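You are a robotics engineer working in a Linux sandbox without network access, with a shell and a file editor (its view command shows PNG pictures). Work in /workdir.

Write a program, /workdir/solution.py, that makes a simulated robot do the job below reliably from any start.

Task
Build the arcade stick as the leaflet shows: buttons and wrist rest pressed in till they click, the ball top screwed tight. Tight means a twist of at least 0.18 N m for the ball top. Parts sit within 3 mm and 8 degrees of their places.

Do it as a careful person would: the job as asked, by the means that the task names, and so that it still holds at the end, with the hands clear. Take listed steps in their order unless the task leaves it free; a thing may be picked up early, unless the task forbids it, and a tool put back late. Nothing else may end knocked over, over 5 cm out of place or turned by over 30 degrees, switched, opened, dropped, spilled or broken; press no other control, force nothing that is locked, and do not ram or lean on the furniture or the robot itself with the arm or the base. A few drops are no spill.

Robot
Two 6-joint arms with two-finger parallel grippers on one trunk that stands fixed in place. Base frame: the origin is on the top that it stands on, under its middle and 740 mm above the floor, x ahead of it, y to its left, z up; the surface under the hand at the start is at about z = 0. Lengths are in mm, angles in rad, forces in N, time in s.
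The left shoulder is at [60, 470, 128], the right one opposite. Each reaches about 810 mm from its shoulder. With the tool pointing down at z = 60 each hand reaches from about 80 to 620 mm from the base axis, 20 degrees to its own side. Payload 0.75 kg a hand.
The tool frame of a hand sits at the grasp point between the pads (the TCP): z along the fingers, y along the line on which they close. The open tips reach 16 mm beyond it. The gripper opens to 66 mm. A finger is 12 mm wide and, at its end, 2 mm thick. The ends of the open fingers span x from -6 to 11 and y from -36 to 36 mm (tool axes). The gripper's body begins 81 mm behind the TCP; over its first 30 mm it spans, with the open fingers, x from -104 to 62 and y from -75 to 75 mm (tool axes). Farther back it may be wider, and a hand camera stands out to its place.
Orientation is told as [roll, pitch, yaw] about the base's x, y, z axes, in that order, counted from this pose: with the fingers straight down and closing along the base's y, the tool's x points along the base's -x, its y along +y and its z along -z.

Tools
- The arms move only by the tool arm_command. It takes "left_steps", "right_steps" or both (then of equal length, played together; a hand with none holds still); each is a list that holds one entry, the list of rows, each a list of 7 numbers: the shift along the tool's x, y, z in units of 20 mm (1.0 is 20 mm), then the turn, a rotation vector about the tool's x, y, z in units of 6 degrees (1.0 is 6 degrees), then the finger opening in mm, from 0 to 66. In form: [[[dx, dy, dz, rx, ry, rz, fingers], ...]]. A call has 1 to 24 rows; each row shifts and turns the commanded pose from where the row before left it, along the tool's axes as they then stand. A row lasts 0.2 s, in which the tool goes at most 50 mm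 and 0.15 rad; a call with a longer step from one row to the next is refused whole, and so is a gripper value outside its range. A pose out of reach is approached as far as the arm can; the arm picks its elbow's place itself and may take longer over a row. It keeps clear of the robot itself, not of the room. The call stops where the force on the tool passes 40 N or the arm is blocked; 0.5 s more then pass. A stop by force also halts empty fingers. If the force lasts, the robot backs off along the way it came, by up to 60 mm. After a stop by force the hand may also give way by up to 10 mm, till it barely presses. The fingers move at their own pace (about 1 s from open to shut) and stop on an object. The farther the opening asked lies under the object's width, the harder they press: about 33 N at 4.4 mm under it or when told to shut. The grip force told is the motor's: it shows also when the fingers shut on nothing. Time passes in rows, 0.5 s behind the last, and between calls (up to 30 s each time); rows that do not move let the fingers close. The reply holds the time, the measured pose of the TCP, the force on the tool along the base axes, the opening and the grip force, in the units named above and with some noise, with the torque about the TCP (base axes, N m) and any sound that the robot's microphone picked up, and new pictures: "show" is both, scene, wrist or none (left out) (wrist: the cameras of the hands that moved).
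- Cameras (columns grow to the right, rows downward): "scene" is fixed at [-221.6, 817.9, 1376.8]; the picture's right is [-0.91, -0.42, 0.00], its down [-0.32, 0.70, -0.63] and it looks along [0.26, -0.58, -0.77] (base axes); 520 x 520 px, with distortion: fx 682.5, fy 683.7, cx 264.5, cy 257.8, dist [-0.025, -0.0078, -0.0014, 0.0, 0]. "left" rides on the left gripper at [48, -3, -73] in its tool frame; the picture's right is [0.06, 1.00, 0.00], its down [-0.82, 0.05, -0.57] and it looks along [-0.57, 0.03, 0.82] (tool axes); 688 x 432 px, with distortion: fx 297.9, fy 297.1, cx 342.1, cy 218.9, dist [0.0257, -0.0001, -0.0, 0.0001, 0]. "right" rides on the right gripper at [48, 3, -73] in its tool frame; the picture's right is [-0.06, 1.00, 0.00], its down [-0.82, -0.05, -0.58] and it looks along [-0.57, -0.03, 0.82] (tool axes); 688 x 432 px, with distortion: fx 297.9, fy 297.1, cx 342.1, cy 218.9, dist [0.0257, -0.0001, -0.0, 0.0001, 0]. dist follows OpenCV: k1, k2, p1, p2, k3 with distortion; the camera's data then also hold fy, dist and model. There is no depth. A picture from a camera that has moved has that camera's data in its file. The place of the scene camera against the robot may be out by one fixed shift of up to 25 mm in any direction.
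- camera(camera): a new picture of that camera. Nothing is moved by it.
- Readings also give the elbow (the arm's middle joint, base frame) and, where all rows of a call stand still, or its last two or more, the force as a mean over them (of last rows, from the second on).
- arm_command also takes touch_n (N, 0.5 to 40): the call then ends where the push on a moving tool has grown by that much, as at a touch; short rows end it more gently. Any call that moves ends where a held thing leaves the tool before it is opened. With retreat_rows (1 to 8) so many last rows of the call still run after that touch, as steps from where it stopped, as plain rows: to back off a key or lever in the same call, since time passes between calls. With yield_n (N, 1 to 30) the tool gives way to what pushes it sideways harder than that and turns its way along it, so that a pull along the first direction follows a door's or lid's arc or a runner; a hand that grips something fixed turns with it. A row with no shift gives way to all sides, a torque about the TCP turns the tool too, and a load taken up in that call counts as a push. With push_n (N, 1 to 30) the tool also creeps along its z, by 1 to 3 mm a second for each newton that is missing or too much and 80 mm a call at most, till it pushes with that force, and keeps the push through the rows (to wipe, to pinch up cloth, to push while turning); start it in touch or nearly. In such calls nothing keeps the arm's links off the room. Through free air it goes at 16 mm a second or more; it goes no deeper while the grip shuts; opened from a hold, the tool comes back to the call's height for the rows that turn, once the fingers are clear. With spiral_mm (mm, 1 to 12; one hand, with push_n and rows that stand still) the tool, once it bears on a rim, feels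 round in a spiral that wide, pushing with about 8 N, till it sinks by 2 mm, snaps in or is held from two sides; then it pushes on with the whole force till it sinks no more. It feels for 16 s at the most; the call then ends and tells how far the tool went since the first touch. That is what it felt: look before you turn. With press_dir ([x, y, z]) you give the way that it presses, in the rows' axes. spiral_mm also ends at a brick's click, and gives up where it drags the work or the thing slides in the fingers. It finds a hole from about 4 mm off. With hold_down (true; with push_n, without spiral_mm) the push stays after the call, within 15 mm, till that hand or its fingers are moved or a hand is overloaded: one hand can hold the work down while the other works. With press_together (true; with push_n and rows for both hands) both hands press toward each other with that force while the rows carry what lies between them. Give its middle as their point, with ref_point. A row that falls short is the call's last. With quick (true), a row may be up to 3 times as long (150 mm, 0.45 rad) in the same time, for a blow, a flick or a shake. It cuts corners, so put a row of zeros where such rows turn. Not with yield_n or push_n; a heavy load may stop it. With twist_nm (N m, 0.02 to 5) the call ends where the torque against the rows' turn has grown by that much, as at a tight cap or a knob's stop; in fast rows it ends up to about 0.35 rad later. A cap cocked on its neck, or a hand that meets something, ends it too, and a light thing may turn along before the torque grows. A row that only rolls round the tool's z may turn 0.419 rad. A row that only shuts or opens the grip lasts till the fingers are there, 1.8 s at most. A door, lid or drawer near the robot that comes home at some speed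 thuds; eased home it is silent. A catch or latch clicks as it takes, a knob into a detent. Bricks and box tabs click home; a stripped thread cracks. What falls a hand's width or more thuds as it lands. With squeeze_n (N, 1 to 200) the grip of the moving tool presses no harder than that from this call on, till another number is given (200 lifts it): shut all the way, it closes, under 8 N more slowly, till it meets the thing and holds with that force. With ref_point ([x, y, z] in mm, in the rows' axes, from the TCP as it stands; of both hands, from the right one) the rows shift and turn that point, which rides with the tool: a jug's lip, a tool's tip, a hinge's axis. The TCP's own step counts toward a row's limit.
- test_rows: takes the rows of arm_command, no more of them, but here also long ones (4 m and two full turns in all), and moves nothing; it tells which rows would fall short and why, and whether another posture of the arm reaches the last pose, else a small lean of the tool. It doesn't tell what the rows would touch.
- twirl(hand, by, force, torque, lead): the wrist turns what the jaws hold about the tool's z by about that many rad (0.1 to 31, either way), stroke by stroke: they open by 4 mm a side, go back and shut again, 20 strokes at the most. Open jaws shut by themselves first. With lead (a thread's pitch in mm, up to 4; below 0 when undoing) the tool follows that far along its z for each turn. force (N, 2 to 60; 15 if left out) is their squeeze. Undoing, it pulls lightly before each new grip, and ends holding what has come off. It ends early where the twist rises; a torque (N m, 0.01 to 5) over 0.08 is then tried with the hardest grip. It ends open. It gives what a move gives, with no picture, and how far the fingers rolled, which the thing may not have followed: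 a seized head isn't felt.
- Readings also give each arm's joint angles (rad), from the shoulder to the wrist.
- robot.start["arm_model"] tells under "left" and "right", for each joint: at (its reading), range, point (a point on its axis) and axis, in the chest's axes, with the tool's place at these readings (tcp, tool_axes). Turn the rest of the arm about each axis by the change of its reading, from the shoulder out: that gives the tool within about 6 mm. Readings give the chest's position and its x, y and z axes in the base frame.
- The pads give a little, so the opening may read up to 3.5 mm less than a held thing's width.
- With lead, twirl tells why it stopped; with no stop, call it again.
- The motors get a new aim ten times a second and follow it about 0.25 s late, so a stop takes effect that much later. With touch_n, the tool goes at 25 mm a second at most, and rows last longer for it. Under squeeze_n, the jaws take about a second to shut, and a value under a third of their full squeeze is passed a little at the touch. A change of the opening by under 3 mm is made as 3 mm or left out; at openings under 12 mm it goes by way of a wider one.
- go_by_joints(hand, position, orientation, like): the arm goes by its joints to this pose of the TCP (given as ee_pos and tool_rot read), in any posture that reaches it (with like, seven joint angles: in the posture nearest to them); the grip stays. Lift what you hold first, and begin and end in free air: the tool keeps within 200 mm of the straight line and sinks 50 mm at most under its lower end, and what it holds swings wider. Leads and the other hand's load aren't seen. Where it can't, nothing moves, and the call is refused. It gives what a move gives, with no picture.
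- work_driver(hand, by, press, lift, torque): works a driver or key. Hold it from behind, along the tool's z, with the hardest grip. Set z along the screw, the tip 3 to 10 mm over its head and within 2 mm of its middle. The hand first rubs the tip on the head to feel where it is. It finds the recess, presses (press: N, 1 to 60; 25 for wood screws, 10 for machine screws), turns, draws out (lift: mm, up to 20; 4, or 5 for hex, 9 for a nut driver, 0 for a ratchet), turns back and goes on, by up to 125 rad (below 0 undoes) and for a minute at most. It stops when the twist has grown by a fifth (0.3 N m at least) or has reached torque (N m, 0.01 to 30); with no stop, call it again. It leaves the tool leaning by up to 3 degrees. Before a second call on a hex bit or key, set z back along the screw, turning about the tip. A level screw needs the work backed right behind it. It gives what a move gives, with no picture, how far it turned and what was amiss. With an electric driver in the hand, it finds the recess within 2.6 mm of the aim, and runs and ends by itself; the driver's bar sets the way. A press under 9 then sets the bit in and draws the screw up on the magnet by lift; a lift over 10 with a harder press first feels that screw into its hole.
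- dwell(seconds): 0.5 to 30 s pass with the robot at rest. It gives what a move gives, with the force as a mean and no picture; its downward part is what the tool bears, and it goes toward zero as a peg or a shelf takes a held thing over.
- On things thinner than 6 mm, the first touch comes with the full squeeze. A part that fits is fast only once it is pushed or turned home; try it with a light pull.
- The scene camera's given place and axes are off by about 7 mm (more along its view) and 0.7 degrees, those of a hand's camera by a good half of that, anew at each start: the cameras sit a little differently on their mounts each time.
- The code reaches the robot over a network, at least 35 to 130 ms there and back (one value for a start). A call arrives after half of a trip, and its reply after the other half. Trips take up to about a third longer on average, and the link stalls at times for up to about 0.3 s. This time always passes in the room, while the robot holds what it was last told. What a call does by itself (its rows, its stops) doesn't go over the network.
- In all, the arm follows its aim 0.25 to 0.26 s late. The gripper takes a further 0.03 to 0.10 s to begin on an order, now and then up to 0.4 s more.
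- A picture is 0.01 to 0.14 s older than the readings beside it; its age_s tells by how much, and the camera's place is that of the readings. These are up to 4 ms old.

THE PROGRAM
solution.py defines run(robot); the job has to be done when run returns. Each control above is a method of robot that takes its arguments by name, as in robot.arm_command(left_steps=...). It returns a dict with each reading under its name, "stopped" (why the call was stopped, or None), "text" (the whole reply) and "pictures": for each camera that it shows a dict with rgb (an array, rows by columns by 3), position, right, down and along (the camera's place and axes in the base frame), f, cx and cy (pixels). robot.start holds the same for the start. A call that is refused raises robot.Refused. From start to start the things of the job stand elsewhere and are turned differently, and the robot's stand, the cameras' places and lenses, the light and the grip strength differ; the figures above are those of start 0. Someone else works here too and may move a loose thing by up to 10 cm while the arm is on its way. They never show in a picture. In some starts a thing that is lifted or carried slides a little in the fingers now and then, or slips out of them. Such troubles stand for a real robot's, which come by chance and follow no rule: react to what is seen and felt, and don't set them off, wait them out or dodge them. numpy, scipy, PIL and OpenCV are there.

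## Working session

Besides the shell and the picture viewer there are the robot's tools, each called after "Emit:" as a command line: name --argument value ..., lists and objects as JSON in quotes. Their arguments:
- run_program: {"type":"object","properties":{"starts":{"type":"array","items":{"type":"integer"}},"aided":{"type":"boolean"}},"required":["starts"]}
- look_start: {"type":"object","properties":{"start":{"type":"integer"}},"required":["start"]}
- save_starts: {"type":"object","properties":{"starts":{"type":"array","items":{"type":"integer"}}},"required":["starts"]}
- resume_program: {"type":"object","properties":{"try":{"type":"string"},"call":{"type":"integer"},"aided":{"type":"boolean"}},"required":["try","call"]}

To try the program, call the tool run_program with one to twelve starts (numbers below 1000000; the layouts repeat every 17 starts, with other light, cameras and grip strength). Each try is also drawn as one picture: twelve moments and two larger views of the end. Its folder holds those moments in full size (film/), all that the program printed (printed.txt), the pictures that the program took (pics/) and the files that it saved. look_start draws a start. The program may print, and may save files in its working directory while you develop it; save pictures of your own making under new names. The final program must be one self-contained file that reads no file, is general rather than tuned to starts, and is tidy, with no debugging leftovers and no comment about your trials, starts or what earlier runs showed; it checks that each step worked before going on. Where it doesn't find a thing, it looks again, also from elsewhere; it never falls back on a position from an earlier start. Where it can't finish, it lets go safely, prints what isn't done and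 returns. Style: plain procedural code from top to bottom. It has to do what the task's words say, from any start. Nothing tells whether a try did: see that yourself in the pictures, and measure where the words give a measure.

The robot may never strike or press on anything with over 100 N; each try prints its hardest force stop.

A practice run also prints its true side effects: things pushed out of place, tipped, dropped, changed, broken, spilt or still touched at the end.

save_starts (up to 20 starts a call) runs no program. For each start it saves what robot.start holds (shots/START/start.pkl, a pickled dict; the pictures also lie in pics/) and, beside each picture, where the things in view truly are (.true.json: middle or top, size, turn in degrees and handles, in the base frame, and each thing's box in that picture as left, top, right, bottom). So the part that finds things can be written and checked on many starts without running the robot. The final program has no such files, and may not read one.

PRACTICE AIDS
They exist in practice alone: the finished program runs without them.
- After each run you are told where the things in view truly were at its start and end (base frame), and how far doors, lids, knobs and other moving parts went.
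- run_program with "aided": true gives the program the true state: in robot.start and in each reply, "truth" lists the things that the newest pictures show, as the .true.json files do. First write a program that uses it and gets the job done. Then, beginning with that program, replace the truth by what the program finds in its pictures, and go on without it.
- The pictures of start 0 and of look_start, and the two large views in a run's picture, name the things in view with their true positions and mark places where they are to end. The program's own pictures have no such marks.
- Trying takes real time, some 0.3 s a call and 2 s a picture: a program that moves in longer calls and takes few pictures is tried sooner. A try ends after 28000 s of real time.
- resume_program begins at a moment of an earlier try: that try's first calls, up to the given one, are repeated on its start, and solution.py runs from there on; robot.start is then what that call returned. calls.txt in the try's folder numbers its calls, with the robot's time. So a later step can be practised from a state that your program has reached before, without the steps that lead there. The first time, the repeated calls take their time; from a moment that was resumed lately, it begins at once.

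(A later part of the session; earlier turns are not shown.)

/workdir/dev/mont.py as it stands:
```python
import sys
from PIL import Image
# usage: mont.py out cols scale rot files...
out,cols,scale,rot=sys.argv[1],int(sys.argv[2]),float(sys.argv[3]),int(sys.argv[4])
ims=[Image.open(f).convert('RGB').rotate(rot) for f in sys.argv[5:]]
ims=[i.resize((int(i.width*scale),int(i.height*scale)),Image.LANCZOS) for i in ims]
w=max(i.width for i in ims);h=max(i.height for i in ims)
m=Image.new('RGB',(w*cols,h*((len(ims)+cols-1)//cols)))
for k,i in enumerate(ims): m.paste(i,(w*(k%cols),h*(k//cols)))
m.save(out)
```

```bash
cd /workdir && sed -n 1,420p solution.py
```

```text
"""Builds the arcade stick as its leaflet shows.

The arms' readings are degrees off, so both arms are first calibrated against the case with their
hand cameras. Each part is then found, taken, measured in the fingers, set in its place and checked.
The right hand builds; the left one brings it what lies out of its reach and looks for the ball's hole.

Lengths are in mm and angles in rad. Poses are 4 x 4 matrices in the base frame unless named otherwise.
Four kinds of dict hold the state:
    arm    one arm's model, calibration, last readings and commanded joint angles ("aim")
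    view   a hand camera's picture with the poses of the camera and the tool
    part   a part's kind, colour and seat, and its pose at rest ("frame") or in the tool frame ("hold")
    world  both arms, the parts, the poses of the case and the peg board, and a map of all else
"""
from itertools import product

import cv2
import numpy as np
from scipy.ndimage import map_coordinates
from scipy.optimize import least_squares
from scipy.spatial.transform import Rotation

UP = np.array([0.0, 0.0, 1.0])
TOOL_DOWN = np.diag([-1.0, 1.0, -1.0])


class Unfinished(Exception):
    """A step of the job that cannot be done."""


# ---------------------------------------------------------------- geometry

def turn(vector):
    """The matrix of a rotation vector."""
    return cv2.Rodrigues(np.asarray(vector, float))[0]


def turn_vector(matrix):
    return Rotation.from_matrix(matrix).as_rotvec()


def pose(position=(0, 0, 0), axes=np.eye(3)):
    result = np.eye(4)
    result[:3, :3], result[:3, 3] = axes, position
    return result


def inverse(frame):
    return pose(-frame[:3, :3].T @ frame[:3, 3], frame[:3, :3].T)


def carry(frame, points):
    """Points given in a frame, told in its parent."""
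    return np.asarray(points, float) @ frame[:3, :3].T + frame[:3, 3]


def shifted(frame, by):
    return pose(by) @ frame


def nudged(frame, change):
    """The frame shifted by change[:3] and turned about its origin by change[3:] degrees."""
    return pose(frame[:3, 3] + change[:3], turn(np.radians(change[3:])) @ frame[:3, :3])


def flat_pose(x, y, z, yaw):
    return pose((x, y, z), turn(UP * yaw))


def yaw_of(frame):
    return np.arctan2(frame[1, 0], frame[0, 0])


def tool_axes(yaw, pitch=0.0, roll=0.0):
    return Rotation.from_euler("xyz", [roll, pitch, yaw]).as_matrix() @ TOOL_DOWN


def unit(vectors):
    return vectors / (np.linalg.norm(vectors, axis=-1, keepdims=True) + 1e-12)


def square(columns):
    """The rotation matrix nearest to these columns."""
    left, _, right = np.linalg.svd(np.column_stack(columns))
    return left @ right


def turn_onto(start, end):
    """The shortest turn that takes one direction to another."""
    axis = np.cross(start, end)
    if np.linalg.norm(axis) < 1e-9:
        axis = np.cross(start, np.eye(3)[np.argmin(np.abs(start))])
    return turn(unit(axis) * angle_between(start, end))


def angle_between(one, other):
    return np.arccos(np.clip(unit(one) @ unit(other), -1, 1))


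def wrapped(angle):
    return (angle + np.pi) % (2 * np.pi) - np.pi


def spokes(count):
    """Level unit vectors, evenly spaced round the circle."""
    angles = np.arange(count) * 2 * np.pi / count
    return np.column_stack([np.cos(angles), np.sin(angles), np.zeros(count)])


# ---------------------------------------------------------------- arms

JOINTS = [0, 1, 3, 4, 5, 6]
LINK, WRIST = 303.0, 200.0
REACH = 584.0
TRAVEL_HEIGHT = 150.0
OPEN = 66.0
# How far the command must lead each joint to move it down (row 0) and up (row 1) its range,
# and what each metre of reach adds to that.
LEAD = np.array([[-1.5, 4, -13, -2, -3, -3], [1.5, 5, -1.5, 2, 1, 2.5]]) / 1000
LEAD_BY_REACH = np.array([[0, -74, 0, 0, 0, 0], [0, -22, 0, 0, 0, 0]]) / 1000
# How far from its goal each joint is left rather than turned back. The other joints make up for it,
# weighing the tool's misses against the squares of their own turns.
PLAY = np.array([1, 4, 4, 1, 1, 4]) / 1000
WEIGHTS, DAMPING = np.array([1, 1, 0.4, 40, 40, 20]), 900.0


def make_arm(robot, name):
    start = robot.start
    model, picture = start["arm_model"][name], start["pictures"][name]
    chest = np.array(start["chest position"], float)
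    arm = {
        "robot": robot, "name": name, "grip": OPEN, "heard": [], "adrift": True, "lens": picture,
        "offsets": np.zeros(6), "gains": np.ones(3), "elbow limit": 505.0 if name == "right" else 540.0,
        "axes": unit(np.array(model["axis"], float)[JOINTS]),
        "points": np.array(model["point"], float)[JOINTS] + chest,
        "at": np.array(model["at"], float)[JOINTS],
        "range": np.array(model["range"], float)[JOINTS],
        "home": pose(model["tcp"] + chest, square(model["tool_axes"])),
        "lead": LEAD.copy(),
    }
    take_reading(arm, start)
    camera = pose(picture["position"], square([picture["right"], picture["down"], picture["along"]]))
    arm["given_mount"] = arm["mount"] = inverse(arm["read"]) @ camera
    arm["aim"] = arm["joints"] + leads(arm, arm["joints"]).mean(axis=0)
    return arm


def forward(arm, joints):
    """The tool's pose at these joint angles, and its Jacobian."""
    frame, axes, points = np.eye(4), np.empty((6, 3)), np.empty((6, 3))
    for i, (axis, point) in enumerate(zip(arm["axes"], arm["points"])):
        axes[i], points[i] = frame[:3, :3] @ axis, carry(frame, point)
        spin = turn(axis * (joints[i] - arm["at"][i]))
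        frame = frame @ pose(point - spin @ point, spin)
    frame = frame @ arm["home"]
    return frame, np.vstack([np.cross(axes, frame[:3, 3] - points).T, axes.T])


def solve_joints(arm, goal, joints):
    """The joint angles near a guess that give a pose, or None."""
    joints = np.array(joints, float)
    for _ in range(25):
        frame, jacobian = forward(arm, joints)
        miss = np.r_[goal[:3, 3] - frame[:3, 3], turn_vector(goal[:3, :3] @ frame[:3, :3].T)]
        step = np.linalg.lstsq(jacobian, miss, rcond=None)[0]
        joints += step * min(1.0, 0.5 / (np.abs(step).max() + 1e-12))
        if np.abs(step).max() < 1e-5:
            return joints
    return None


def wrist_reach(arm, frame):
    """The way from the shoulder to the wrist."""
    return frame[:3, 3] - WRIST * frame[:3, 2] - arm["points"][1]


def elbow_room(arm, frame):
    """How much farther the elbow, which folds back as the hand comes near, may go toward the wall."""
    reach = wrist_reach(arm, frame)
    slope = np.arctan2(reach[2], np.hypot(*reach[:2])) + np.arccos(min(np.linalg.norm(reach) / (2 * LINK), 1))
    return arm["elbow limit"] - abs(arm["points"][1][1] + LINK * np.cos(slope) * unit(reach[:2])[1])


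def posture(arm, goal):
    """The joint readings that put the tool truly at a pose, or None where it is out of reach."""
    reach = wrist_reach(arm, goal)
    if np.linalg.norm(reach) > REACH or np.hypot(*reach[:2]) < 100 or elbow_room(arm, goal) < 0:
        return None
    side = arm["axes"][0][2]
    heading = np.arctan2(reach[1], reach[0])
    yaw = np.arctan2(-goal[0, 1], goal[1, 1])
    joints = solve_joints(arm, goal, [side * heading, 0.2, 1.5, 0.0, 1.4, side * wrapped(heading - yaw)])
    if joints is None:
        return None
    joints = wrapped(joints - arm["offsets"])
    in_range = (joints > arm["range"][:, 0] + 0.15) & (joints < arm["range"][:, 1] - 0.15)
    return joints if in_range.all() and joints[4] > 0.2 and abs(joints[3]) < 1.7 else None


def take_reading(arm, reply):
    name = arm["name"]
    roll, pitch, yaw = reply[name + "_tool_rot"]
    arm["read"] = pose(reply[name + "_ee_pos"], tool_axes(yaw, pitch, roll))
    rough = np.array(reply[name + "_joint angles"], float)[JOINTS]
    fine = solve_joints(arm, arm["read"], rough)
    arm["joints"] = fine if fine is not None and np.abs(fine - rough).max() < 0.02 else rough
    arm["width"] = reply[name + "_width"]
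    arm["force"] = np.array(reply.get(name + "_mean force", reply[name + "_wrist_force"]), float)
    arm["twist"] = -arm["read"][:3, 2] @ reply[name + "_ft_torque"]
    arm["reply"] = reply
    arm["heard"] += [line for line in reply.get("text", "").splitlines() if line.startswith("heard")]


def tool_pose(arm):
    """Where the tool truly is."""
    return forward(arm, arm["joints"] + arm["offsets"])[0]


def off_by(arm, goal):
    """How far the tool is from a pose, its height counting less."""
    return np.linalg.norm((tool_pose(arm) - goal)[:3, 3] * WEIGHTS[:3])


def rows_along(frames, grip):
    """The rows of arm_command that lead through these poses."""
    rows = []
    for before, after in zip(frames, frames[1:]):
        step = inverse(before) @ after
        rows.append([*step[:3, 3] / 20, *np.degrees(turn_vector(step[:3, :3])) / 6, grip])
    return [[float(value) for value in row] for row in rows]


def path_between(arm, start, end, stride):
    """Poses from one set of joint angles to another: straight but for the elbow's sake, never round a joint's stop."""
    first, last = forward(arm, start)[0][:3, 3], forward(arm, end)[0][:3, 3]
    count = int(max(1, np.ceil(np.linalg.norm(last - first) / stride)))
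    while True:
        frames = [pose(first + share * (last - first), forward(arm, start + share * (end - start))[0][:3, :3])
                  for share in np.linspace(0, 1, count + 1)]
        least = min(0.0, elbow_room(arm, frames[0]), elbow_room(arm, frames[-1])) - 2
        for frame in frames:
            while elbow_room(arm, frame) < least and np.linalg.norm(wrist_reach(arm, frame)) < REACH - 100:
                frame[:2, 3] += 3 * unit(wrist_reach(arm, frame)[:2])
        steps = [np.linalg.norm((a - b)[:3, 3]) for a, b in zip(frames, frames[1:])]
        turns = [np.linalg.norm(turn_vector(a[:3, :3].T @ b[:3, :3])) for a, b in zip(frames, frames[1:])]
        if max(turns) < 0.14 and max(steps) < 48:
            return frames
        count = max(count + 1, int(count * max(turns) / 0.14))


def send(arm, rows, **options):
    """Plays rows; tells whether they all ran."""
    for first in range(0, len(rows), 24):
        reply = arm["robot"].arm_command(**{arm["name"] + "_steps": [rows[first:first + 24]]}, **options)
        take_reading(arm, reply)
        if reply["stopped"] or "approached as far as" in reply["text"]:
            arm["aim"], arm["adrift"] = arm["joints"].copy(), True
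            return False
    return True


def still_rows(arm, count):
    return [[0.0] * 6 + [float(arm["grip"])] for _ in range(count)]


def leads(arm, joints):
    """How far the command must lead the joints, down and up, in this posture."""
    return arm["lead"] + LEAD_BY_REACH * np.hypot(*wrist_reach(arm, forward(arm, joints)[0])[:2]) / 1000


def aim_for(arm, goal, free):
    """The joint command that brings the tool to rest at a goal against the joints' friction."""
    gap, lead, (down, up) = goal - arm["joints"], arm["aim"] - arm["joints"], leads(arm, goal)
    stays = (np.abs(gap) < PLAY) & (gap * (lead - (down + up) / 2) < 0)
    if not stays.all():
        jacobian = forward(arm, goal + arm["offsets"])[1] * WEIGHTS[:, None]
        others, miss = jacobian[:, ~stays], jacobian[:, stays] @ gap[stays]
        gap[~stays] += np.linalg.solve(others.T @ others + DAMPING * np.eye(others.shape[1]), others.T @ miss)
    # A joint that sticks just short of its goal is urged harder.
    urged = free & (np.abs(gap) < 0.012)
    going = np.where(gap > 0, np.where(urged, np.maximum(lead, up), up), np.where(urged, np.minimum(lead, down), down))
    resting = np.clip(lead, 0.8 * down + 0.2 * up, 0.2 * down + 0.8 * up) if free else lead
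    return arm["joints"] + np.where(stays | (np.abs(gap) < 0.0006), resting, gap + going)


def move(arm, goal, stride=40.0, free=True, **options):
    """Takes the tool straight to a true pose; tells whether nothing stopped it. Free moves teach the friction."""
    joints = posture(arm, goal)
    if joints is None:
        return False
    before, aim = arm["joints"], aim_for(arm, joints, free)
    rows = rows_along(path_between(arm, arm["aim"], aim, stride), arm["grip"])
    arm["aim"] = aim
    if not send(arm, rows + still_rows(arm, 1), **options):
        return False
    moved = arm["joints"] - before
    if free and not arm["adrift"] and np.abs(moved).max() < 0.3:
        error = np.clip(aim - arm["joints"] - leads(arm, joints), -0.008, 0.008)
        error *= np.array([moved < -0.004, moved > 0.004])
        arm["lead"] += 0.08 * (error.sum(axis=0) + error / 2)
    return True


def renew_aim(arm):
    """Makes the commanded pose known again after a call that left it open. Only in free air."""
    aim = arm["joints"] + leads(arm, arm["joints"]).mean(axis=0)
    frame = forward(arm, aim)[0]
    angles = Rotation.from_matrix(frame[:3, :3] @ TOOL_DOWN).as_euler("xyz")
    try:
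        take_reading(arm, arm["robot"].go_by_joints(
            hand=arm["name"], position=frame[:3, 3].tolist(), orientation=angles.tolist(),
            like=np.insert(aim, 2, 0.0).tolist()))
    except arm["robot"].Refused:
        return
    arm["aim"], arm["adrift"] = aim, False


def set_grip(arm, opening):
    arm["grip"] = float(np.clip(opening, 0, OPEN))
    send(arm, still_rows(arm, 3))


def settle(arm, goal, within=0.4, stride=20.0):
    """Takes the tool to a pose and corrects it until it is that near; tells whether nothing was in the way."""
    for attempt in range(7):
        if not move(arm, goal, stride) or np.linalg.norm(arm["force"]) > 20:
            return False
        if off_by(arm, goal) < within * (1 + attempt / 4):
            return True
    return off_by(arm, goal) < 3


def lower(arm, tool, first, last, force=6.0):
    """Lowers the hand from one height over a pose to another; tells whether nothing held it up."""
    for height in np.linspace(first, last, int(np.ceil((first - last) / 2.5)) + 1):
        goal = shifted(tool, height * UP)
        if not move(arm, goal, 3):
            return False
        lag, push = tool_pose(arm)[2, 3] - goal[2, 3], arm["force"][2]
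        if push > force or lag > (1.5 if push > 4.5 else 3.5):
            return False
    return True


def push_along(arm, steps, **options):
    """Keeps the hand pushing straight down while it takes these steps along its x and y."""
    rows = [[x / 20, y / 20, 0.0, 0.0, 0.0, 0.0, arm["grip"]] for x, y in steps]
    send(arm, rows, press_dir=(-tool_pose(arm)[2, :3]).tolist(), **options)
    arm["aim"], arm["adrift"] = arm["joints"].copy(), True


def withdraw(arm, by):
    """Moves the hand off what it may touch, and makes its commanded pose known again."""
    for share in (1.0, 0.6, 0.3):
        if posture(arm, shifted(tool_pose(arm), share * by)) is not None:
            move(arm, shifted(tool_pose(arm), share * by), 8.0)
            break
    if arm["adrift"]:
        renew_aim(arm)


# ---------------------------------------------------------------- pictures

# Corners of one finger in the tool frame, y counted outward from the inner face of its tip.
TIP_FRONT, TIP_REAR, TIP_OUTER = (8.1, 0.0, 15.8), (-1.5, 0.0, 15.8), (8.1, 2.7, 15.8)
FINGER_FRONT, FINGER_REAR = (15.65, 17.0, -20.0), (-17.6, 4.4, -30.0)
# Level maps of the table.
MAP_CELL, MAP_CORNER, MAP_SHAPE = 3.0, np.array([-150.0, -720.0]), (400, 300)
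MAP_SPOTS = np.stack([*np.mgrid[:MAP_SHAPE[0], :MAP_SHAPE[1]][::-1] * MAP_CELL + MAP_CORNER[:, None, None],
                      np.zeros(MAP_SHAPE)], axis=-1)


def make_view(arm, picture):
    return {"arm": arm, "picture": picture, "joints": arm["joints"], "width": arm["width"], "layers": {},
            "tool": tool_pose(arm), "camera": tool_pose(arm) @ arm["mount"], "mount": arm["mount"]}


def look(arm):
    reply = arm["robot"].camera(camera=arm["name"])
    return make_view(arm, reply["pictures"][arm["name"]])


def project(view, points, camera=None):
    """The pixels of points; those behind the camera come out at -1e4."""
    picture = view["picture"]
    camera = view["camera"] if camera is None else camera
    local = (np.reshape(points, (-1, 3)) - camera[:3, 3]) @ camera[:3, :3]
    x, y = (local[:, :2] / np.maximum(local[:, 2:], 1e-3)).T
    k1, k2, p1, p2 = picture["dist"][:4]
    r2 = np.minimum(x * x + y * y, 4.0)
    scale = 1 + k1 * r2 + k2 * r2 * r2
    pixels = np.column_stack([(x * scale + 2 * p1 * x * y + p2 * r2) * picture["f"] + picture["cx"],
                              (y * scale + 2 * p2 * x * y + p1 * r2) * picture["fy"] + picture["cy"]])
    pixels[local[:, 2] < 1] = -1e4
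    return np.clip(pixels, -1e4, 1e4)


def rays(view, pixels):
    """The directions in which a view sees these pixels."""
    picture = view["picture"]
    lens = np.array([[picture["f"], 0, picture["cx"]], [0, picture["fy"], picture["cy"]], [0, 0, 1]])
    flat = cv2.undistortPoints(np.reshape(pixels, (-1, 1, 2)).astype(float), lens, np.array(picture["dist"], float))
    return unit(np.column_stack([flat[:, 0], np.ones(len(flat))])) @ view["camera"][:3, :3].T


def at_height(view, pixels, height):
    """Where the rays through these pixels meet a level plane."""
    ways, eye = rays(view, pixels), view["camera"][:3, 3]
    return eye + ways * ((height - eye[2]) / np.minimum(ways[:, 2], -0.02))[:, None]


def finger_edges(width):
    """Points on the fingers' outline in the tool frame, each edge's direction, and its side."""
    points, tangents = [], []
    for side in (1, -1):
        for start, end, count, sense in ((TIP_OUTER, FINGER_FRONT, 14, 1), (TIP_REAR, FINGER_REAR, 14, -1),
                                         (TIP_FRONT, TIP_REAR, 4, -1)):
            start, end = (np.add(corner, (0, width / 2, 0)) * (1, side, 1) for corner in (start, end))
            points.append(start + np.linspace(0.15, 0.85, count)[:, None] * (end - start))
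            tangents.append(np.tile(unit(end - start) * sense * side, (count, 1)))
    return np.vstack(points), np.vstack(tangents)
```

```bash
cd /workdir && python3 dev/mont.py pics/chk224.png 2 1 0 runs/062_start224/pics/445_right.png runs/062_start224/pics/486_right.png runs/062_start224/pics/498_right.png runs/062_start224/pics/509_right.png; ls pics/chk224.png
```

```text
pics/chk224.png
```

View /workdir/pics/chk224.png

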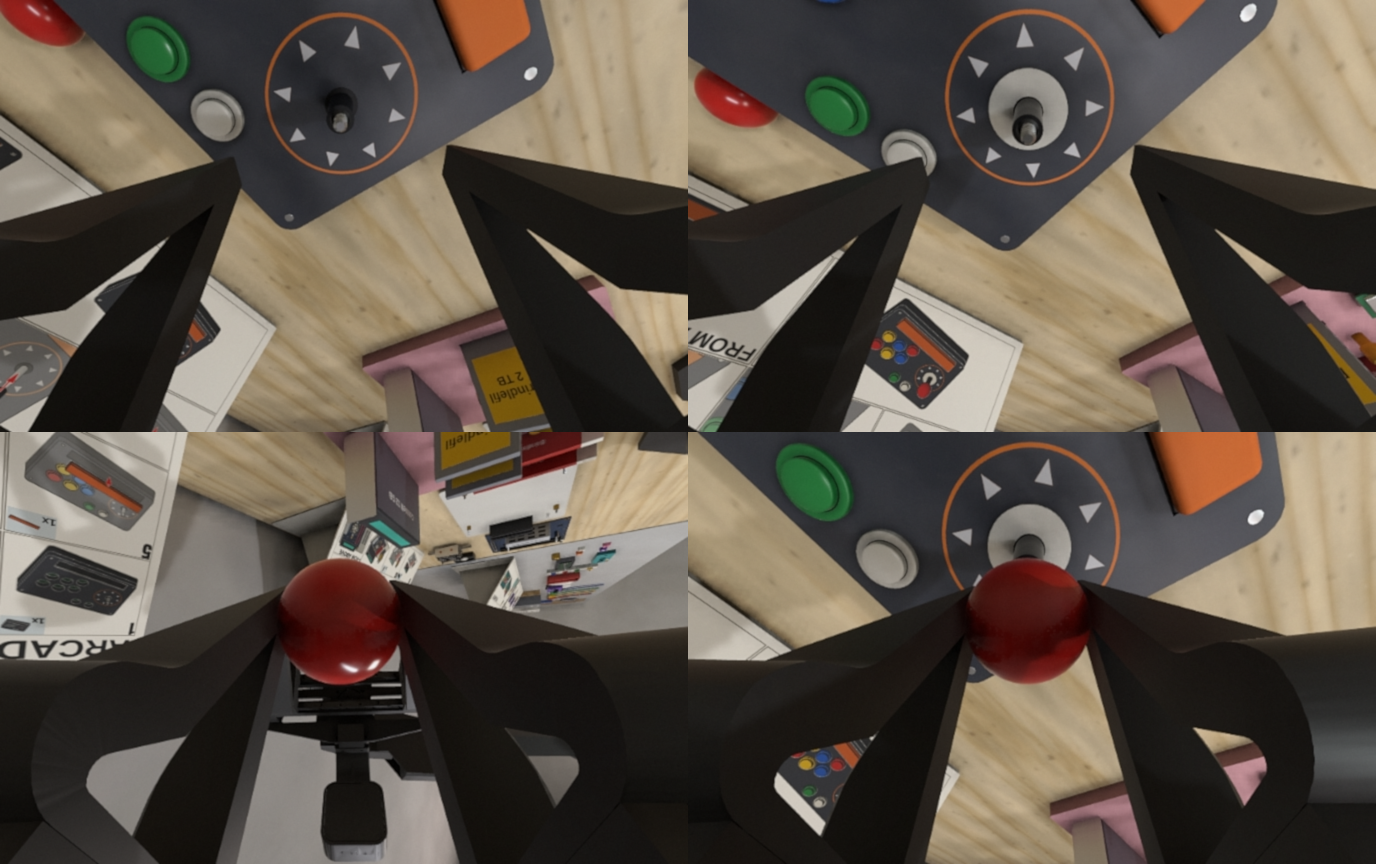

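Emit:
run_program --starts '[228,229,230,231]'

```text
start 228: the program ran to its end; ended at 916 s after 617 calls; force stops 0; side effects: none; picture: runs/063_start228/film.png
truly, at the start (base frame, mm): arcade stick case middle [310.0, -150.0, 44.0], turned -90.0 degrees; lever sleeve middle [461.0, -268.0, 29.0], turned -170.0 degrees; dust disc middle [308.0, -358.0, 28.0], turned -106.0 degrees; arcade button middle [103.0, -196.0, 12.0], turned -158.0 degrees; arcade button middle [124.0, -51.0, 12.0], turned 134.0 degrees; arcade button middle [396.0, 15.0, 12.0], turned 174.0 degrees; arcade button middle [187.0, 76.0, 12.0], turned -41.0 degrees; arcade button middle [251.0, 140.0, 12.0], turned -10.0 degrees; arcade button middle [419.0, 111.0, 12.0], turned 120.0 degrees; menu button middle [270.0, 83.0, 12.0], turned -172.0 degrees; menu button middle [348.0, 147.0, 12.0], turned 117.0 degrees; wrist rest middle [459.0, -185.0, 8.0], turned -92.0 degrees; ball top middle [167.0, -137.0, 16.0], turned 26.0 degrees; solid state drive middle [325.0, 232.0, 54.0], turned -90.0 degrees; solid state drive middle [325.0, 275.0, 54.0], turned -90.0 degrees; peg holder middle [308.0, -358.0, 17.0], turned -106.0 degrees
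truly, at the end (base frame, mm): arcade stick case middle [304.0, -153.0, 44.0], turned -87.0 degrees; lever sleeve middle [308.0, -75.0, 63.0], turned 151.0 degrees; dust disc middle [309.0, -74.0, 51.0], turned -88.0 degrees; arcade button middle [321.0, -172.0, 46.0], turned -173.0 degrees; arcade button middle [300.0, -239.0, 46.0], turned -89.0 degrees; arcade button middle [283.0, -168.0, 46.0], turned 102.0 degrees; arcade button middle [338.0, -242.0, 46.0], turned -39.0 degrees; arcade button middle [298.0, -202.0, 46.0], turned -22.0 degrees; arcade button middle [336.0, -205.0, 46.0], turned -132.0 degrees; menu button middle [369.0, -104.0, 46.0], turned 175.0 degrees; menu button middle [370.0, -141.0, 46.0], turned -69.0 degrees; wrist rest middle [238.0, -156.0, 54.0], turned -87.0 degrees; ball top middle [308.0, -74.0, 93.0], turned 67.0 degrees; memory bar middle [285.0, 405.0, 31.0], turned -90.0 degrees; memory bar middle [285.0, 365.0, 31.0], turned -90.0 degrees; thumb nut middle [277.0, 318.0, 29.0], turned -90.0 degrees
The arcade stick is built. The ball top is tight at 0.34 N m.

start 229: the program ran to its end; ended at 995 s after 633 calls; force stops 0; side effects: none; picture: runs/063_start229/film.png
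truly, at the start (base frame, mm): arcade stick case middle [283.0, -156.0, 44.0], turned 5.0 degrees; lever sleeve middle [431.0, -198.0, 6.0], turned -84.0 degrees; dust disc middle [307.0, -327.0, 28.0], turned -81.0 degrees; arcade button middle [103.0, -26.0, 12.0], turned -15.0 degrees; arcade button middle [565.0, 109.0, 12.0], turned -149.0 degrees; arcade button middle [207.0, 47.0, 12.0], turned -103.0 degrees; arcade button middle [140.0, 42.0, 12.0], turned -113.0 degrees; arcade button middle [118.0, 154.0, 12.0], turned -46.0 degrees; arcade button middle [290.0, 47.0, 12.0], turned -84.0 degrees; menu button middle [330.0, 106.0, 12.0], turned -51.0 degrees; menu button middle [446.0, 35.0, 12.0], turned 71.0 degrees; wrist rest middle [457.0, -150.0, 8.0], turned -87.0 degrees; ball top middle [385.0, -401.0, 16.0], turned 93.0 degrees; twin-fan graphics card middle [446.0, 317.0, 62.0], turned -90.0 degrees; thumb nut middle [371.0, 318.0, 29.0], turned -90.0 degrees; thumb nut middle [324.0, 318.0, 29.0], turned -90.0 degrees
truly, at the end (base frame, mm): arcade stick case middle [283.0, -156.0, 44.0], turned 5.0 degrees; lever sleeve middle [205.0, -155.0, 63.0], turned 103.0 degrees; dust disc middle [204.0, -155.0, 51.0], turned -81.0 degrees; arcade button middle [301.0, -139.0, 46.0], turned 93.0 degrees; arcade button middle [369.0, -157.0, 46.0], turned 170.0 degrees; arcade button middle [371.0, -118.0, 46.0], turned 36.0 degrees; arcade button middle [299.0, -177.0, 46.0], turned -143.0 degrees; arcade button middle [332.0, -160.0, 46.0], turned 15.0 degrees; arcade button middle [334.0, -122.0, 46.0], turned -70.0 degrees; menu button middle [232.0, -94.0, 46.0], turned -111.0 degrees; menu button middle [269.0, -90.0, 46.0], turned -12.0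 degrees; wrist rest middle [289.0, -222.0, 54.0], turned 5.0 degrees; ball top middle [205.0, -155.0, 93.0], turned 83.0 degrees; memory bar middle [285.0, 365.0, 31.0], turned -90.0 degrees; thumb nut middle [277.0, 318.0, 29.0], turned -90.0 degrees; thumb nut middle [230.0, 318.0, 29.0], turned -90.0 degrees
The arcade stick is built. The ball top is tight at 0.41 N m.

start 230: the program ran to its end; ended at 961 s after 659 calls; force stops 0; side effects: none; picture: runs/063_start230/film.png
truly, at the start (base frame, mm): arcade stick case middle [289.0, -146.0, 44.0], turned 86.0 degrees; lever sleeve middle [400.0, -393.0, 13.0], turned 177.0 degrees; dust disc middle [201.0, -343.0, 28.0], turned -94.0 degrees; arcade button middle [225.0, 41.0, 12.0], turned -65.0 degrees; arcade button middle [90.0, 30.0, 12.0], turned 45.0 degrees; arcade button middle [104.0, -156.0, 12.0], turned 25.0 degrees; arcade button middle [178.0, 104.0, 12.0], turned 100.0 degrees; arcade button middle [368.0, 87.0, 12.0], turned 7.0 degrees; arcade button middle [150.0, -59.0, 12.0], turned -86.0 degrees; menu button middle [437.0, 73.0, 12.0], turned -174.0 degrees; menu button middle [440.0, 119.0, 12.0], turned 171.0 degrees; wrist rest middle [452.0, -182.0, 8.0], turned -92.0 degrees; ball top middle [469.0, -312.0, 17.0], turned -105.0 degrees; solid state drive middle [325.0, 232.0, 54.0], turned -90.0 degrees; solid state drive middle [325.0, 275.0, 54.0], turned -90.0 degrees; processor middle [240.0, 255.0, 28.0], turned -90.0 degrees
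truly, at the end (base frame, mm): arcade stick case middle [285.0, -150.0, 44.0], turned 84.0 degrees; lever sleeve middle [269.0, -227.0, 63.0], turned -151.0 degrees; dust disc middle [269.0, -226.0, 51.0], turned -51.0 degrees; arcade button middle [271.0, -128.0, 46.0], turned -111.0 degrees; arcade button middle [261.0, -93.0, 46.0], turned 106.0 degrees; arcade button middle [264.0, -56.0, 46.0], turned -115.0 degrees; arcade button middle [308.0, -138.0, 46.0], turned 23.0 degrees; arcade button middle [298.0, -102.0, 46.0], turned -72.0 degrees; arcade button middle [302.0, -65.0, 46.0], turned -147.0 degrees; menu button middle [214.0, -188.0, 46.0], turned -178.0 degrees; menu button middle [217.0, -151.0, 46.0], turned -119.0 degrees; wrist rest middle [351.0, -157.0, 54.0], turned 84.0 degrees; ball top middle [269.0, -227.0, 93.0], turned -26.0 degrees; memory bar middle [285.0, 405.0, 31.0], turned -90.0 degrees; memory bar middle [285.0, 365.0, 31.0], turned -90.0 degrees; thumb nut middle [277.0, 318.0, 29.0], turned -90.0 degrees
The arcade stick is built. The ball top is tight at 0.31 N m.

start 231: the program ran to its end; ended at 892 s after 580 calls; force stops 0; side effects: none; picture: runs/063_start231/film.png
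truly, at the start (base frame, mm): arcade stick case middle [233.0, -146.0, 44.0], turned 6.0 degrees; lever sleeve middle [245.0, -308.0, 13.0], turned -74.0 degrees; dust disc middle [293.0, -384.0, 28.0], turned -90.0 degrees; arcade button middle [359.0, 54.0, 12.0], turned 6.0 degrees; arcade button middle [93.0, 71.0, 12.0], turned -75.0 degrees; arcade button middle [419.0, 131.0, 12.0], turned 67.0 degrees; arcade button middle [459.0, -24.0, 12.0], turned -54.0 degrees; arcade button middle [191.0, 94.0, 12.0], turned -69.0 degrees; arcade button middle [341.0, 137.0, 12.0], turned -103.0 degrees; menu button middle [278.0, 60.0, 12.0], turned 104.0 degrees; menu button middle [488.0, 179.0, 12.0], turned -97.0 degrees; wrist rest middle [455.0, -173.0, 8.0], turned -91.0 degrees; ball top middle [482.0, -288.0, 16.0], turned -18.0 degrees; solid state drive middle [325.0, 232.0, 54.0], turned -90.0 degrees; solid state drive middle [325.0, 275.0, 54.0], turned -90.0 degrees; processor middle [240.0, 255.0, 28.0], turned -90.0 degrees
truly, at the end (base frame, mm): arcade stick case middle [232.0, -148.0, 44.0], turned 7.0 degrees; lever sleeve middle [154.0, -149.0, 63.0], turned -72.0 degrees; dust disc middle [154.0, -150.0, 51.0], turned -68.0 degrees; arcade button middle [250.0, -129.0, 46.0], turned 34.0 degrees; arcade button middle [318.0, -145.0, 46.0], turned -57.0 degrees; arcade button middle [319.0, -107.0, 46.0], turned 172.0 degrees; arcade button middle [249.0, -168.0, 46.0], turned -26.0 degrees; arcade button middle [282.0, -150.0, 46.0], turned 4.0 degrees; arcade button middle [282.0, -112.0, 46.0], turned 64.0 degrees; menu button middle [179.0, -87.0, 46.0], turned 107.0 degrees; menu button middle [216.0, -82.0, 46.0], turned 154.0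 degrees; wrist rest middle [240.0, -213.0, 54.0], turned 7.0 degrees; ball top middle [154.0, -149.0, 93.0], turned -99.0 degrees; solid state drive middle [325.0, 275.0, 54.0], turned -90.0 degrees; thumb nut middle [230.0, 318.0, 29.0], turned -90.0 degrees; peg holder middle [291.0, -385.0, 17.0], turned -90.0 degrees
The arcade stick is built. The ball top is tight at 0.32 N m.
```

Emit:
run_program --starts '[232,233,234,235]'

```text
start 232: the program ran to its end; ended at 863 s after 590 calls; force stops 0; side effects: none; picture: runs/064_start232/film.png
truly, at the start (base frame, mm): arcade stick case middle [310.0, -150.0, 44.0], turned -90.0 degrees; lever sleeve middle [405.0, -417.0, 13.0], turned 168.0 degrees; dust disc middle [300.0, -349.0, 28.0], turned -83.0 degrees; arcade button middle [259.0, 27.0, 12.0], turned 161.0 degrees; arcade button middle [109.0, -68.0, 12.0], turned -134.0 degrees; arcade button middle [345.0, 82.0, 12.0], turned 139.0 degrees; arcade button middle [443.0, 11.0, 12.0], turned -88.0 degrees; arcade button middle [158.0, 117.0, 12.0], turned 112.0 degrees; arcade button middle [142.0, -145.0, 12.0], turned -51.0 degrees; menu button middle [133.0, 57.0, 12.0], turned -52.0 degrees; menu button middle [437.0, 75.0, 12.0], turned 101.0 degrees; wrist rest middle [457.0, -145.0, 8.0], turned 85.0 degrees; ball top middle [134.0, -215.0, 16.0], turned -26.0 degrees; solid state drive middle [325.0, 232.0, 54.0], turned -90.0 degrees; solid state drive middle [325.0, 275.0, 54.0], turned -90.0 degrees; processor middle [240.0, 255.0, 28.0], turned -90.0 degrees
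truly, at the end (base frame, mm): arcade stick case middle [310.0, -150.0, 44.0], turned -90.0 degrees; lever sleeve middle [317.0, -72.0, 63.0], turned -155.0 degrees; dust disc middle [317.0, -72.0, 51.0], turned -67.0 degrees; arcade button middle [326.0, -170.0, 46.0], turned 124.0 degrees; arcade button middle [302.0, -236.0, 46.0], turned -179.0 degrees; arcade button middle [340.0, -241.0, 46.0], turned -139.0 degrees; arcade button middle [288.0, -164.0, 46.0], turned -116.0 degrees; arcade button middle [302.0, -199.0, 46.0], turned 95.0 degrees; arcade button middle [340.0, -204.0, 46.0], turned -33.0 degrees; menu button middle [377.0, -105.0, 46.0], turned -55.0 degrees; menu button middle [377.0, -142.0, 46.0], turned 101.0 degrees; wrist rest middle [244.0, -150.0, 54.0], turned 90.0 degrees; ball top middle [318.0, -72.0, 93.0], turned -69.0 degrees; thumb nut middle [277.0, 318.0, 29.0], turned -90.0 degrees; solid state drive middle [325.0, 275.0, 54.0], turned -90.0 degrees; thumb nut middle [230.0, 318.0, 29.0], turned -90.0 degrees
The arcade stick is built. The ball top is tight at 0.39 N m.

start 233: the program ran to its end; ended at 879 s after 603 calls; force stops 0; side effects: none; picture: runs/064_start233/film.png
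truly, at the start (base frame, mm): arcade stick case middle [214.0, -134.0, 44.0], turned -110.0 degrees; lever sleeve middle [295.0, -423.0, 13.0], turned 45.0 degrees; dust disc middle [203.0, -365.0, 28.0], turned -92.0 degrees; arcade button middle [138.0, 101.0, 12.0], turned 125.0 degrees; arcade button middle [314.0, 135.0, 12.0], turned -2.0 degrees; arcade button middle [321.0, 73.0, 12.0], turned 63.0 degrees; arcade button middle [249.0, 99.0, 12.0], turned -46.0 degrees; arcade button middle [533.0, 80.0, 12.0], turned -12.0 degrees; arcade button middle [391.0, 141.0, 12.0], turned -168.0 degrees; menu button middle [378.0, 67.0, 12.0], turned 156.0 degrees; menu button middle [439.0, -3.0, 12.0], turned 112.0 degrees; wrist rest middle [432.0, -155.0, 8.0], turned -106.0 degrees; ball top middle [433.0, -305.0, 16.0], turned 174.0 degrees; solid state drive middle [325.0, 232.0, 54.0], turned -90.0 degrees; solid state drive middle [325.0, 275.0, 54.0], turned -90.0 degrees; processor middle [240.0, 255.0, 28.0], turned -90.0 degrees
truly, at the end (base frame, mm): arcade stick case middle [214.0, -137.0, 44.0], turned -110.0 degrees; lever sleeve middle [248.0, -67.0, 63.0], turned -45.0 degrees; dust disc middle [248.0, -68.0, 51.0], turned -90.0 degrees; arcade button middle [189.0, -181.0, 46.0], turned 126.0 degrees; arcade button middle [223.0, -199.0, 46.0], turned -20.0 degrees; arcade button middle [211.0, -233.0, 46.0], turned 62.0 degrees; arcade button middle [188.0, -143.0, 46.0], turned -4.0 degrees; arcade button middle [222.0, -162.0, 46.0], turned -87.0 degrees; arcade button middle [177.0, -215.0, 46.0], turned 175.0 degrees; menu button middle [292.0, -118.0, 46.0], turned 168.0 degrees; menu button middle [280.0, -153.0, 46.0], turned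 142.0 degrees; wrist rest middle [152.0, -115.0, 54.0], turned -110.0 degrees; ball top middle [248.0, -67.0, 93.0], turned 136.0 degrees; memory bar middle [285.0, 405.0, 31.0], turned -90.0 degrees; memory bar middle [285.0, 365.0, 31.0], turned -90.0 degrees; thumb nut middle [277.0, 318.0, 29.0], turned -90.0 degrees
The arcade stick is built. The ball top is tight at 0.33 N m.

start 234: the program ran to its end; ended at 905 s after 613 calls; force stops 0; side effects: none; picture: runs/064_start234/film.png
truly, at the start (base frame, mm): arcade stick case middle [320.0, -164.0, 44.0], turned -91.0 degrees; lever sleeve middle [140.0, -302.0, 13.0], turned -141.0 degrees; dust disc middle [361.0, -377.0, 28.0], turned -108.0 degrees; arcade button middle [469.0, 75.0, 12.0], turned 67.0 degrees; arcade button middle [342.0, 66.0, 12.0], turned -96.0 degrees; arcade button middle [170.0, -136.0, 12.0], turned -159.0 degrees; arcade button middle [456.0, 5.0, 12.0], turned 75.0 degrees; arcade button middle [199.0, 26.0, 12.0], turned -104.0 degrees; arcade button middle [282.0, 16.0, 12.0], turned -17.0 degrees; menu button middle [99.0, 135.0, 12.0], turned 68.0 degrees; menu button middle [518.0, 164.0, 12.0], turned 127.0 degrees; wrist rest middle [457.0, -146.0, 8.0], turned -92.0 degrees; ball top middle [172.0, -244.0, 16.0], turned -23.0 degrees; solid state drive middle [325.0, 232.0, 54.0], turned -90.0 degrees; solid state drive middle [325.0, 275.0, 54.0], turned -90.0 degrees; processor middle [240.0, 255.0, 28.0], turned -90.0 degrees
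truly, at the end (base frame, mm): arcade stick case middle [320.0, -163.0, 44.0], turned -91.0 degrees; lever sleeve middle [329.0, -85.0, 63.0], turned -138.0 degrees; dust disc middle [328.0, -86.0, 51.0], turned -76.0 degrees; arcade button middle [335.0, -183.0, 46.0], turned 139.0 degrees; arcade button middle [310.0, -249.0, 46.0], turned -110.0 degrees; arcade button middle [297.0, -177.0, 46.0], turned 161.0 degrees; arcade button middle [348.0, -255.0, 46.0], turned 88.0 degrees; arcade button middle [311.0, -212.0, 46.0], turned -74.0 degrees; arcade button middle [349.0, -218.0, 46.0], turned -29.0 degrees; menu button middle [387.0, -119.0, 46.0], turned 5.0 degrees; menu button middle [387.0, -156.0, 46.0], turned 153.0 degrees; wrist rest middle [254.0, -162.0, 54.0], turned -91.0 degrees; ball top middle [329.0, -85.0, 93.0], turned 1.0 degrees; memory bar middle [285.0, 405.0, 31.0], turned -90.0 degrees; memory bar middle [285.0, 365.0, 31.0], turned -90.0 degrees; thumb nut middle [277.0, 318.0, 29.0], turned -90.0 degrees
The arcade stick is built. The ball top is tight at 0.36 N m.

start 235: the program ran to its end; ended at 859 s after 586 calls; force stops 0; side effects: none; picture: runs/064_start235/film.png
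truly, at the start (base frame, mm): arcade stick case middle [308.0, -219.0, 44.0], turned -92.0 degrees; lever sleeve middle [222.0, -422.0, 13.0], turned -138.0 degrees; dust disc middle [329.0, -412.0, 28.0], turned -93.0 degrees; arcade button middle [273.0, 17.0, 12.0], turned 128.0 degrees; arcade button middle [552.0, 24.0, 12.0], turned -162.0 degrees; arcade button middle [238.0, 80.0, 12.0], turned -148.0 degrees; arcade button middle [119.0, -210.0, 12.0], turned -128.0 degrees; arcade button middle [357.0, -32.0, 12.0], turned 20.0 degrees; arcade button middle [442.0, -95.0, 12.0], turned 147.0 degrees; menu button middle [84.0, -156.0, 12.0], turned 83.0 degrees; menu button middle [310.0, 96.0, 12.0], turned -102.0 degrees; wrist rest middle [467.0, -244.0, 8.0], turned 104.0 degrees; ball top middle [242.0, -489.0, 16.0], turned 15.0 degrees; peg holder middle [329.0, -412.0, 17.0], turned -93.0 degrees; memory bar middle [285.0, 355.0, 31.0], turned -90.0 degrees; open computer frame middle [320.0, 545.0, 17.0], turned -90.0 degrees
truly, at the end (base frame, mm): arcade stick case middle [307.0, -220.0, 44.0], turned -92.0 degrees; lever sleeve middle [317.0, -142.0, 63.0], turned -110.0 degrees; dust disc middle [317.0, -142.0, 51.0], turned -94.0 degrees; arcade button middle [323.0, -240.0, 46.0], turned 114.0 degrees; arcade button middle [297.0, -305.0, 46.0], turned -119.0 degrees; arcade button middle [335.0, -311.0, 46.0], turned -147.0 degrees; arcade button middle [285.0, -233.0, 46.0], turned 143.0 degrees; arcade button middle [298.0, -268.0, 46.0], turned 52.0 degrees; arcade button middle [336.0, -274.0, 46.0], turned -151.0 degrees; menu button middle [375.0, -176.0, 46.0], turned 36.0 degrees; menu button middle [374.0, -213.0, 46.0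], turned -118.0 degrees; wrist rest middle [241.0, -218.0, 54.0], turned 88.0 degrees; ball top middle [317.0, -142.0, 93.0], turned 124.0 degrees; memory bar middle [285.0, 355.0, 31.0], turned -90.0 degrees; peg holder middle [327.0, -413.0, 17.0], turned -93.0 degrees; memory bar middle [285.0, 315.0, 31.0], turned -90.0 degrees
The arcade stick is built. The ball top is tight at 0.41 N m.
```

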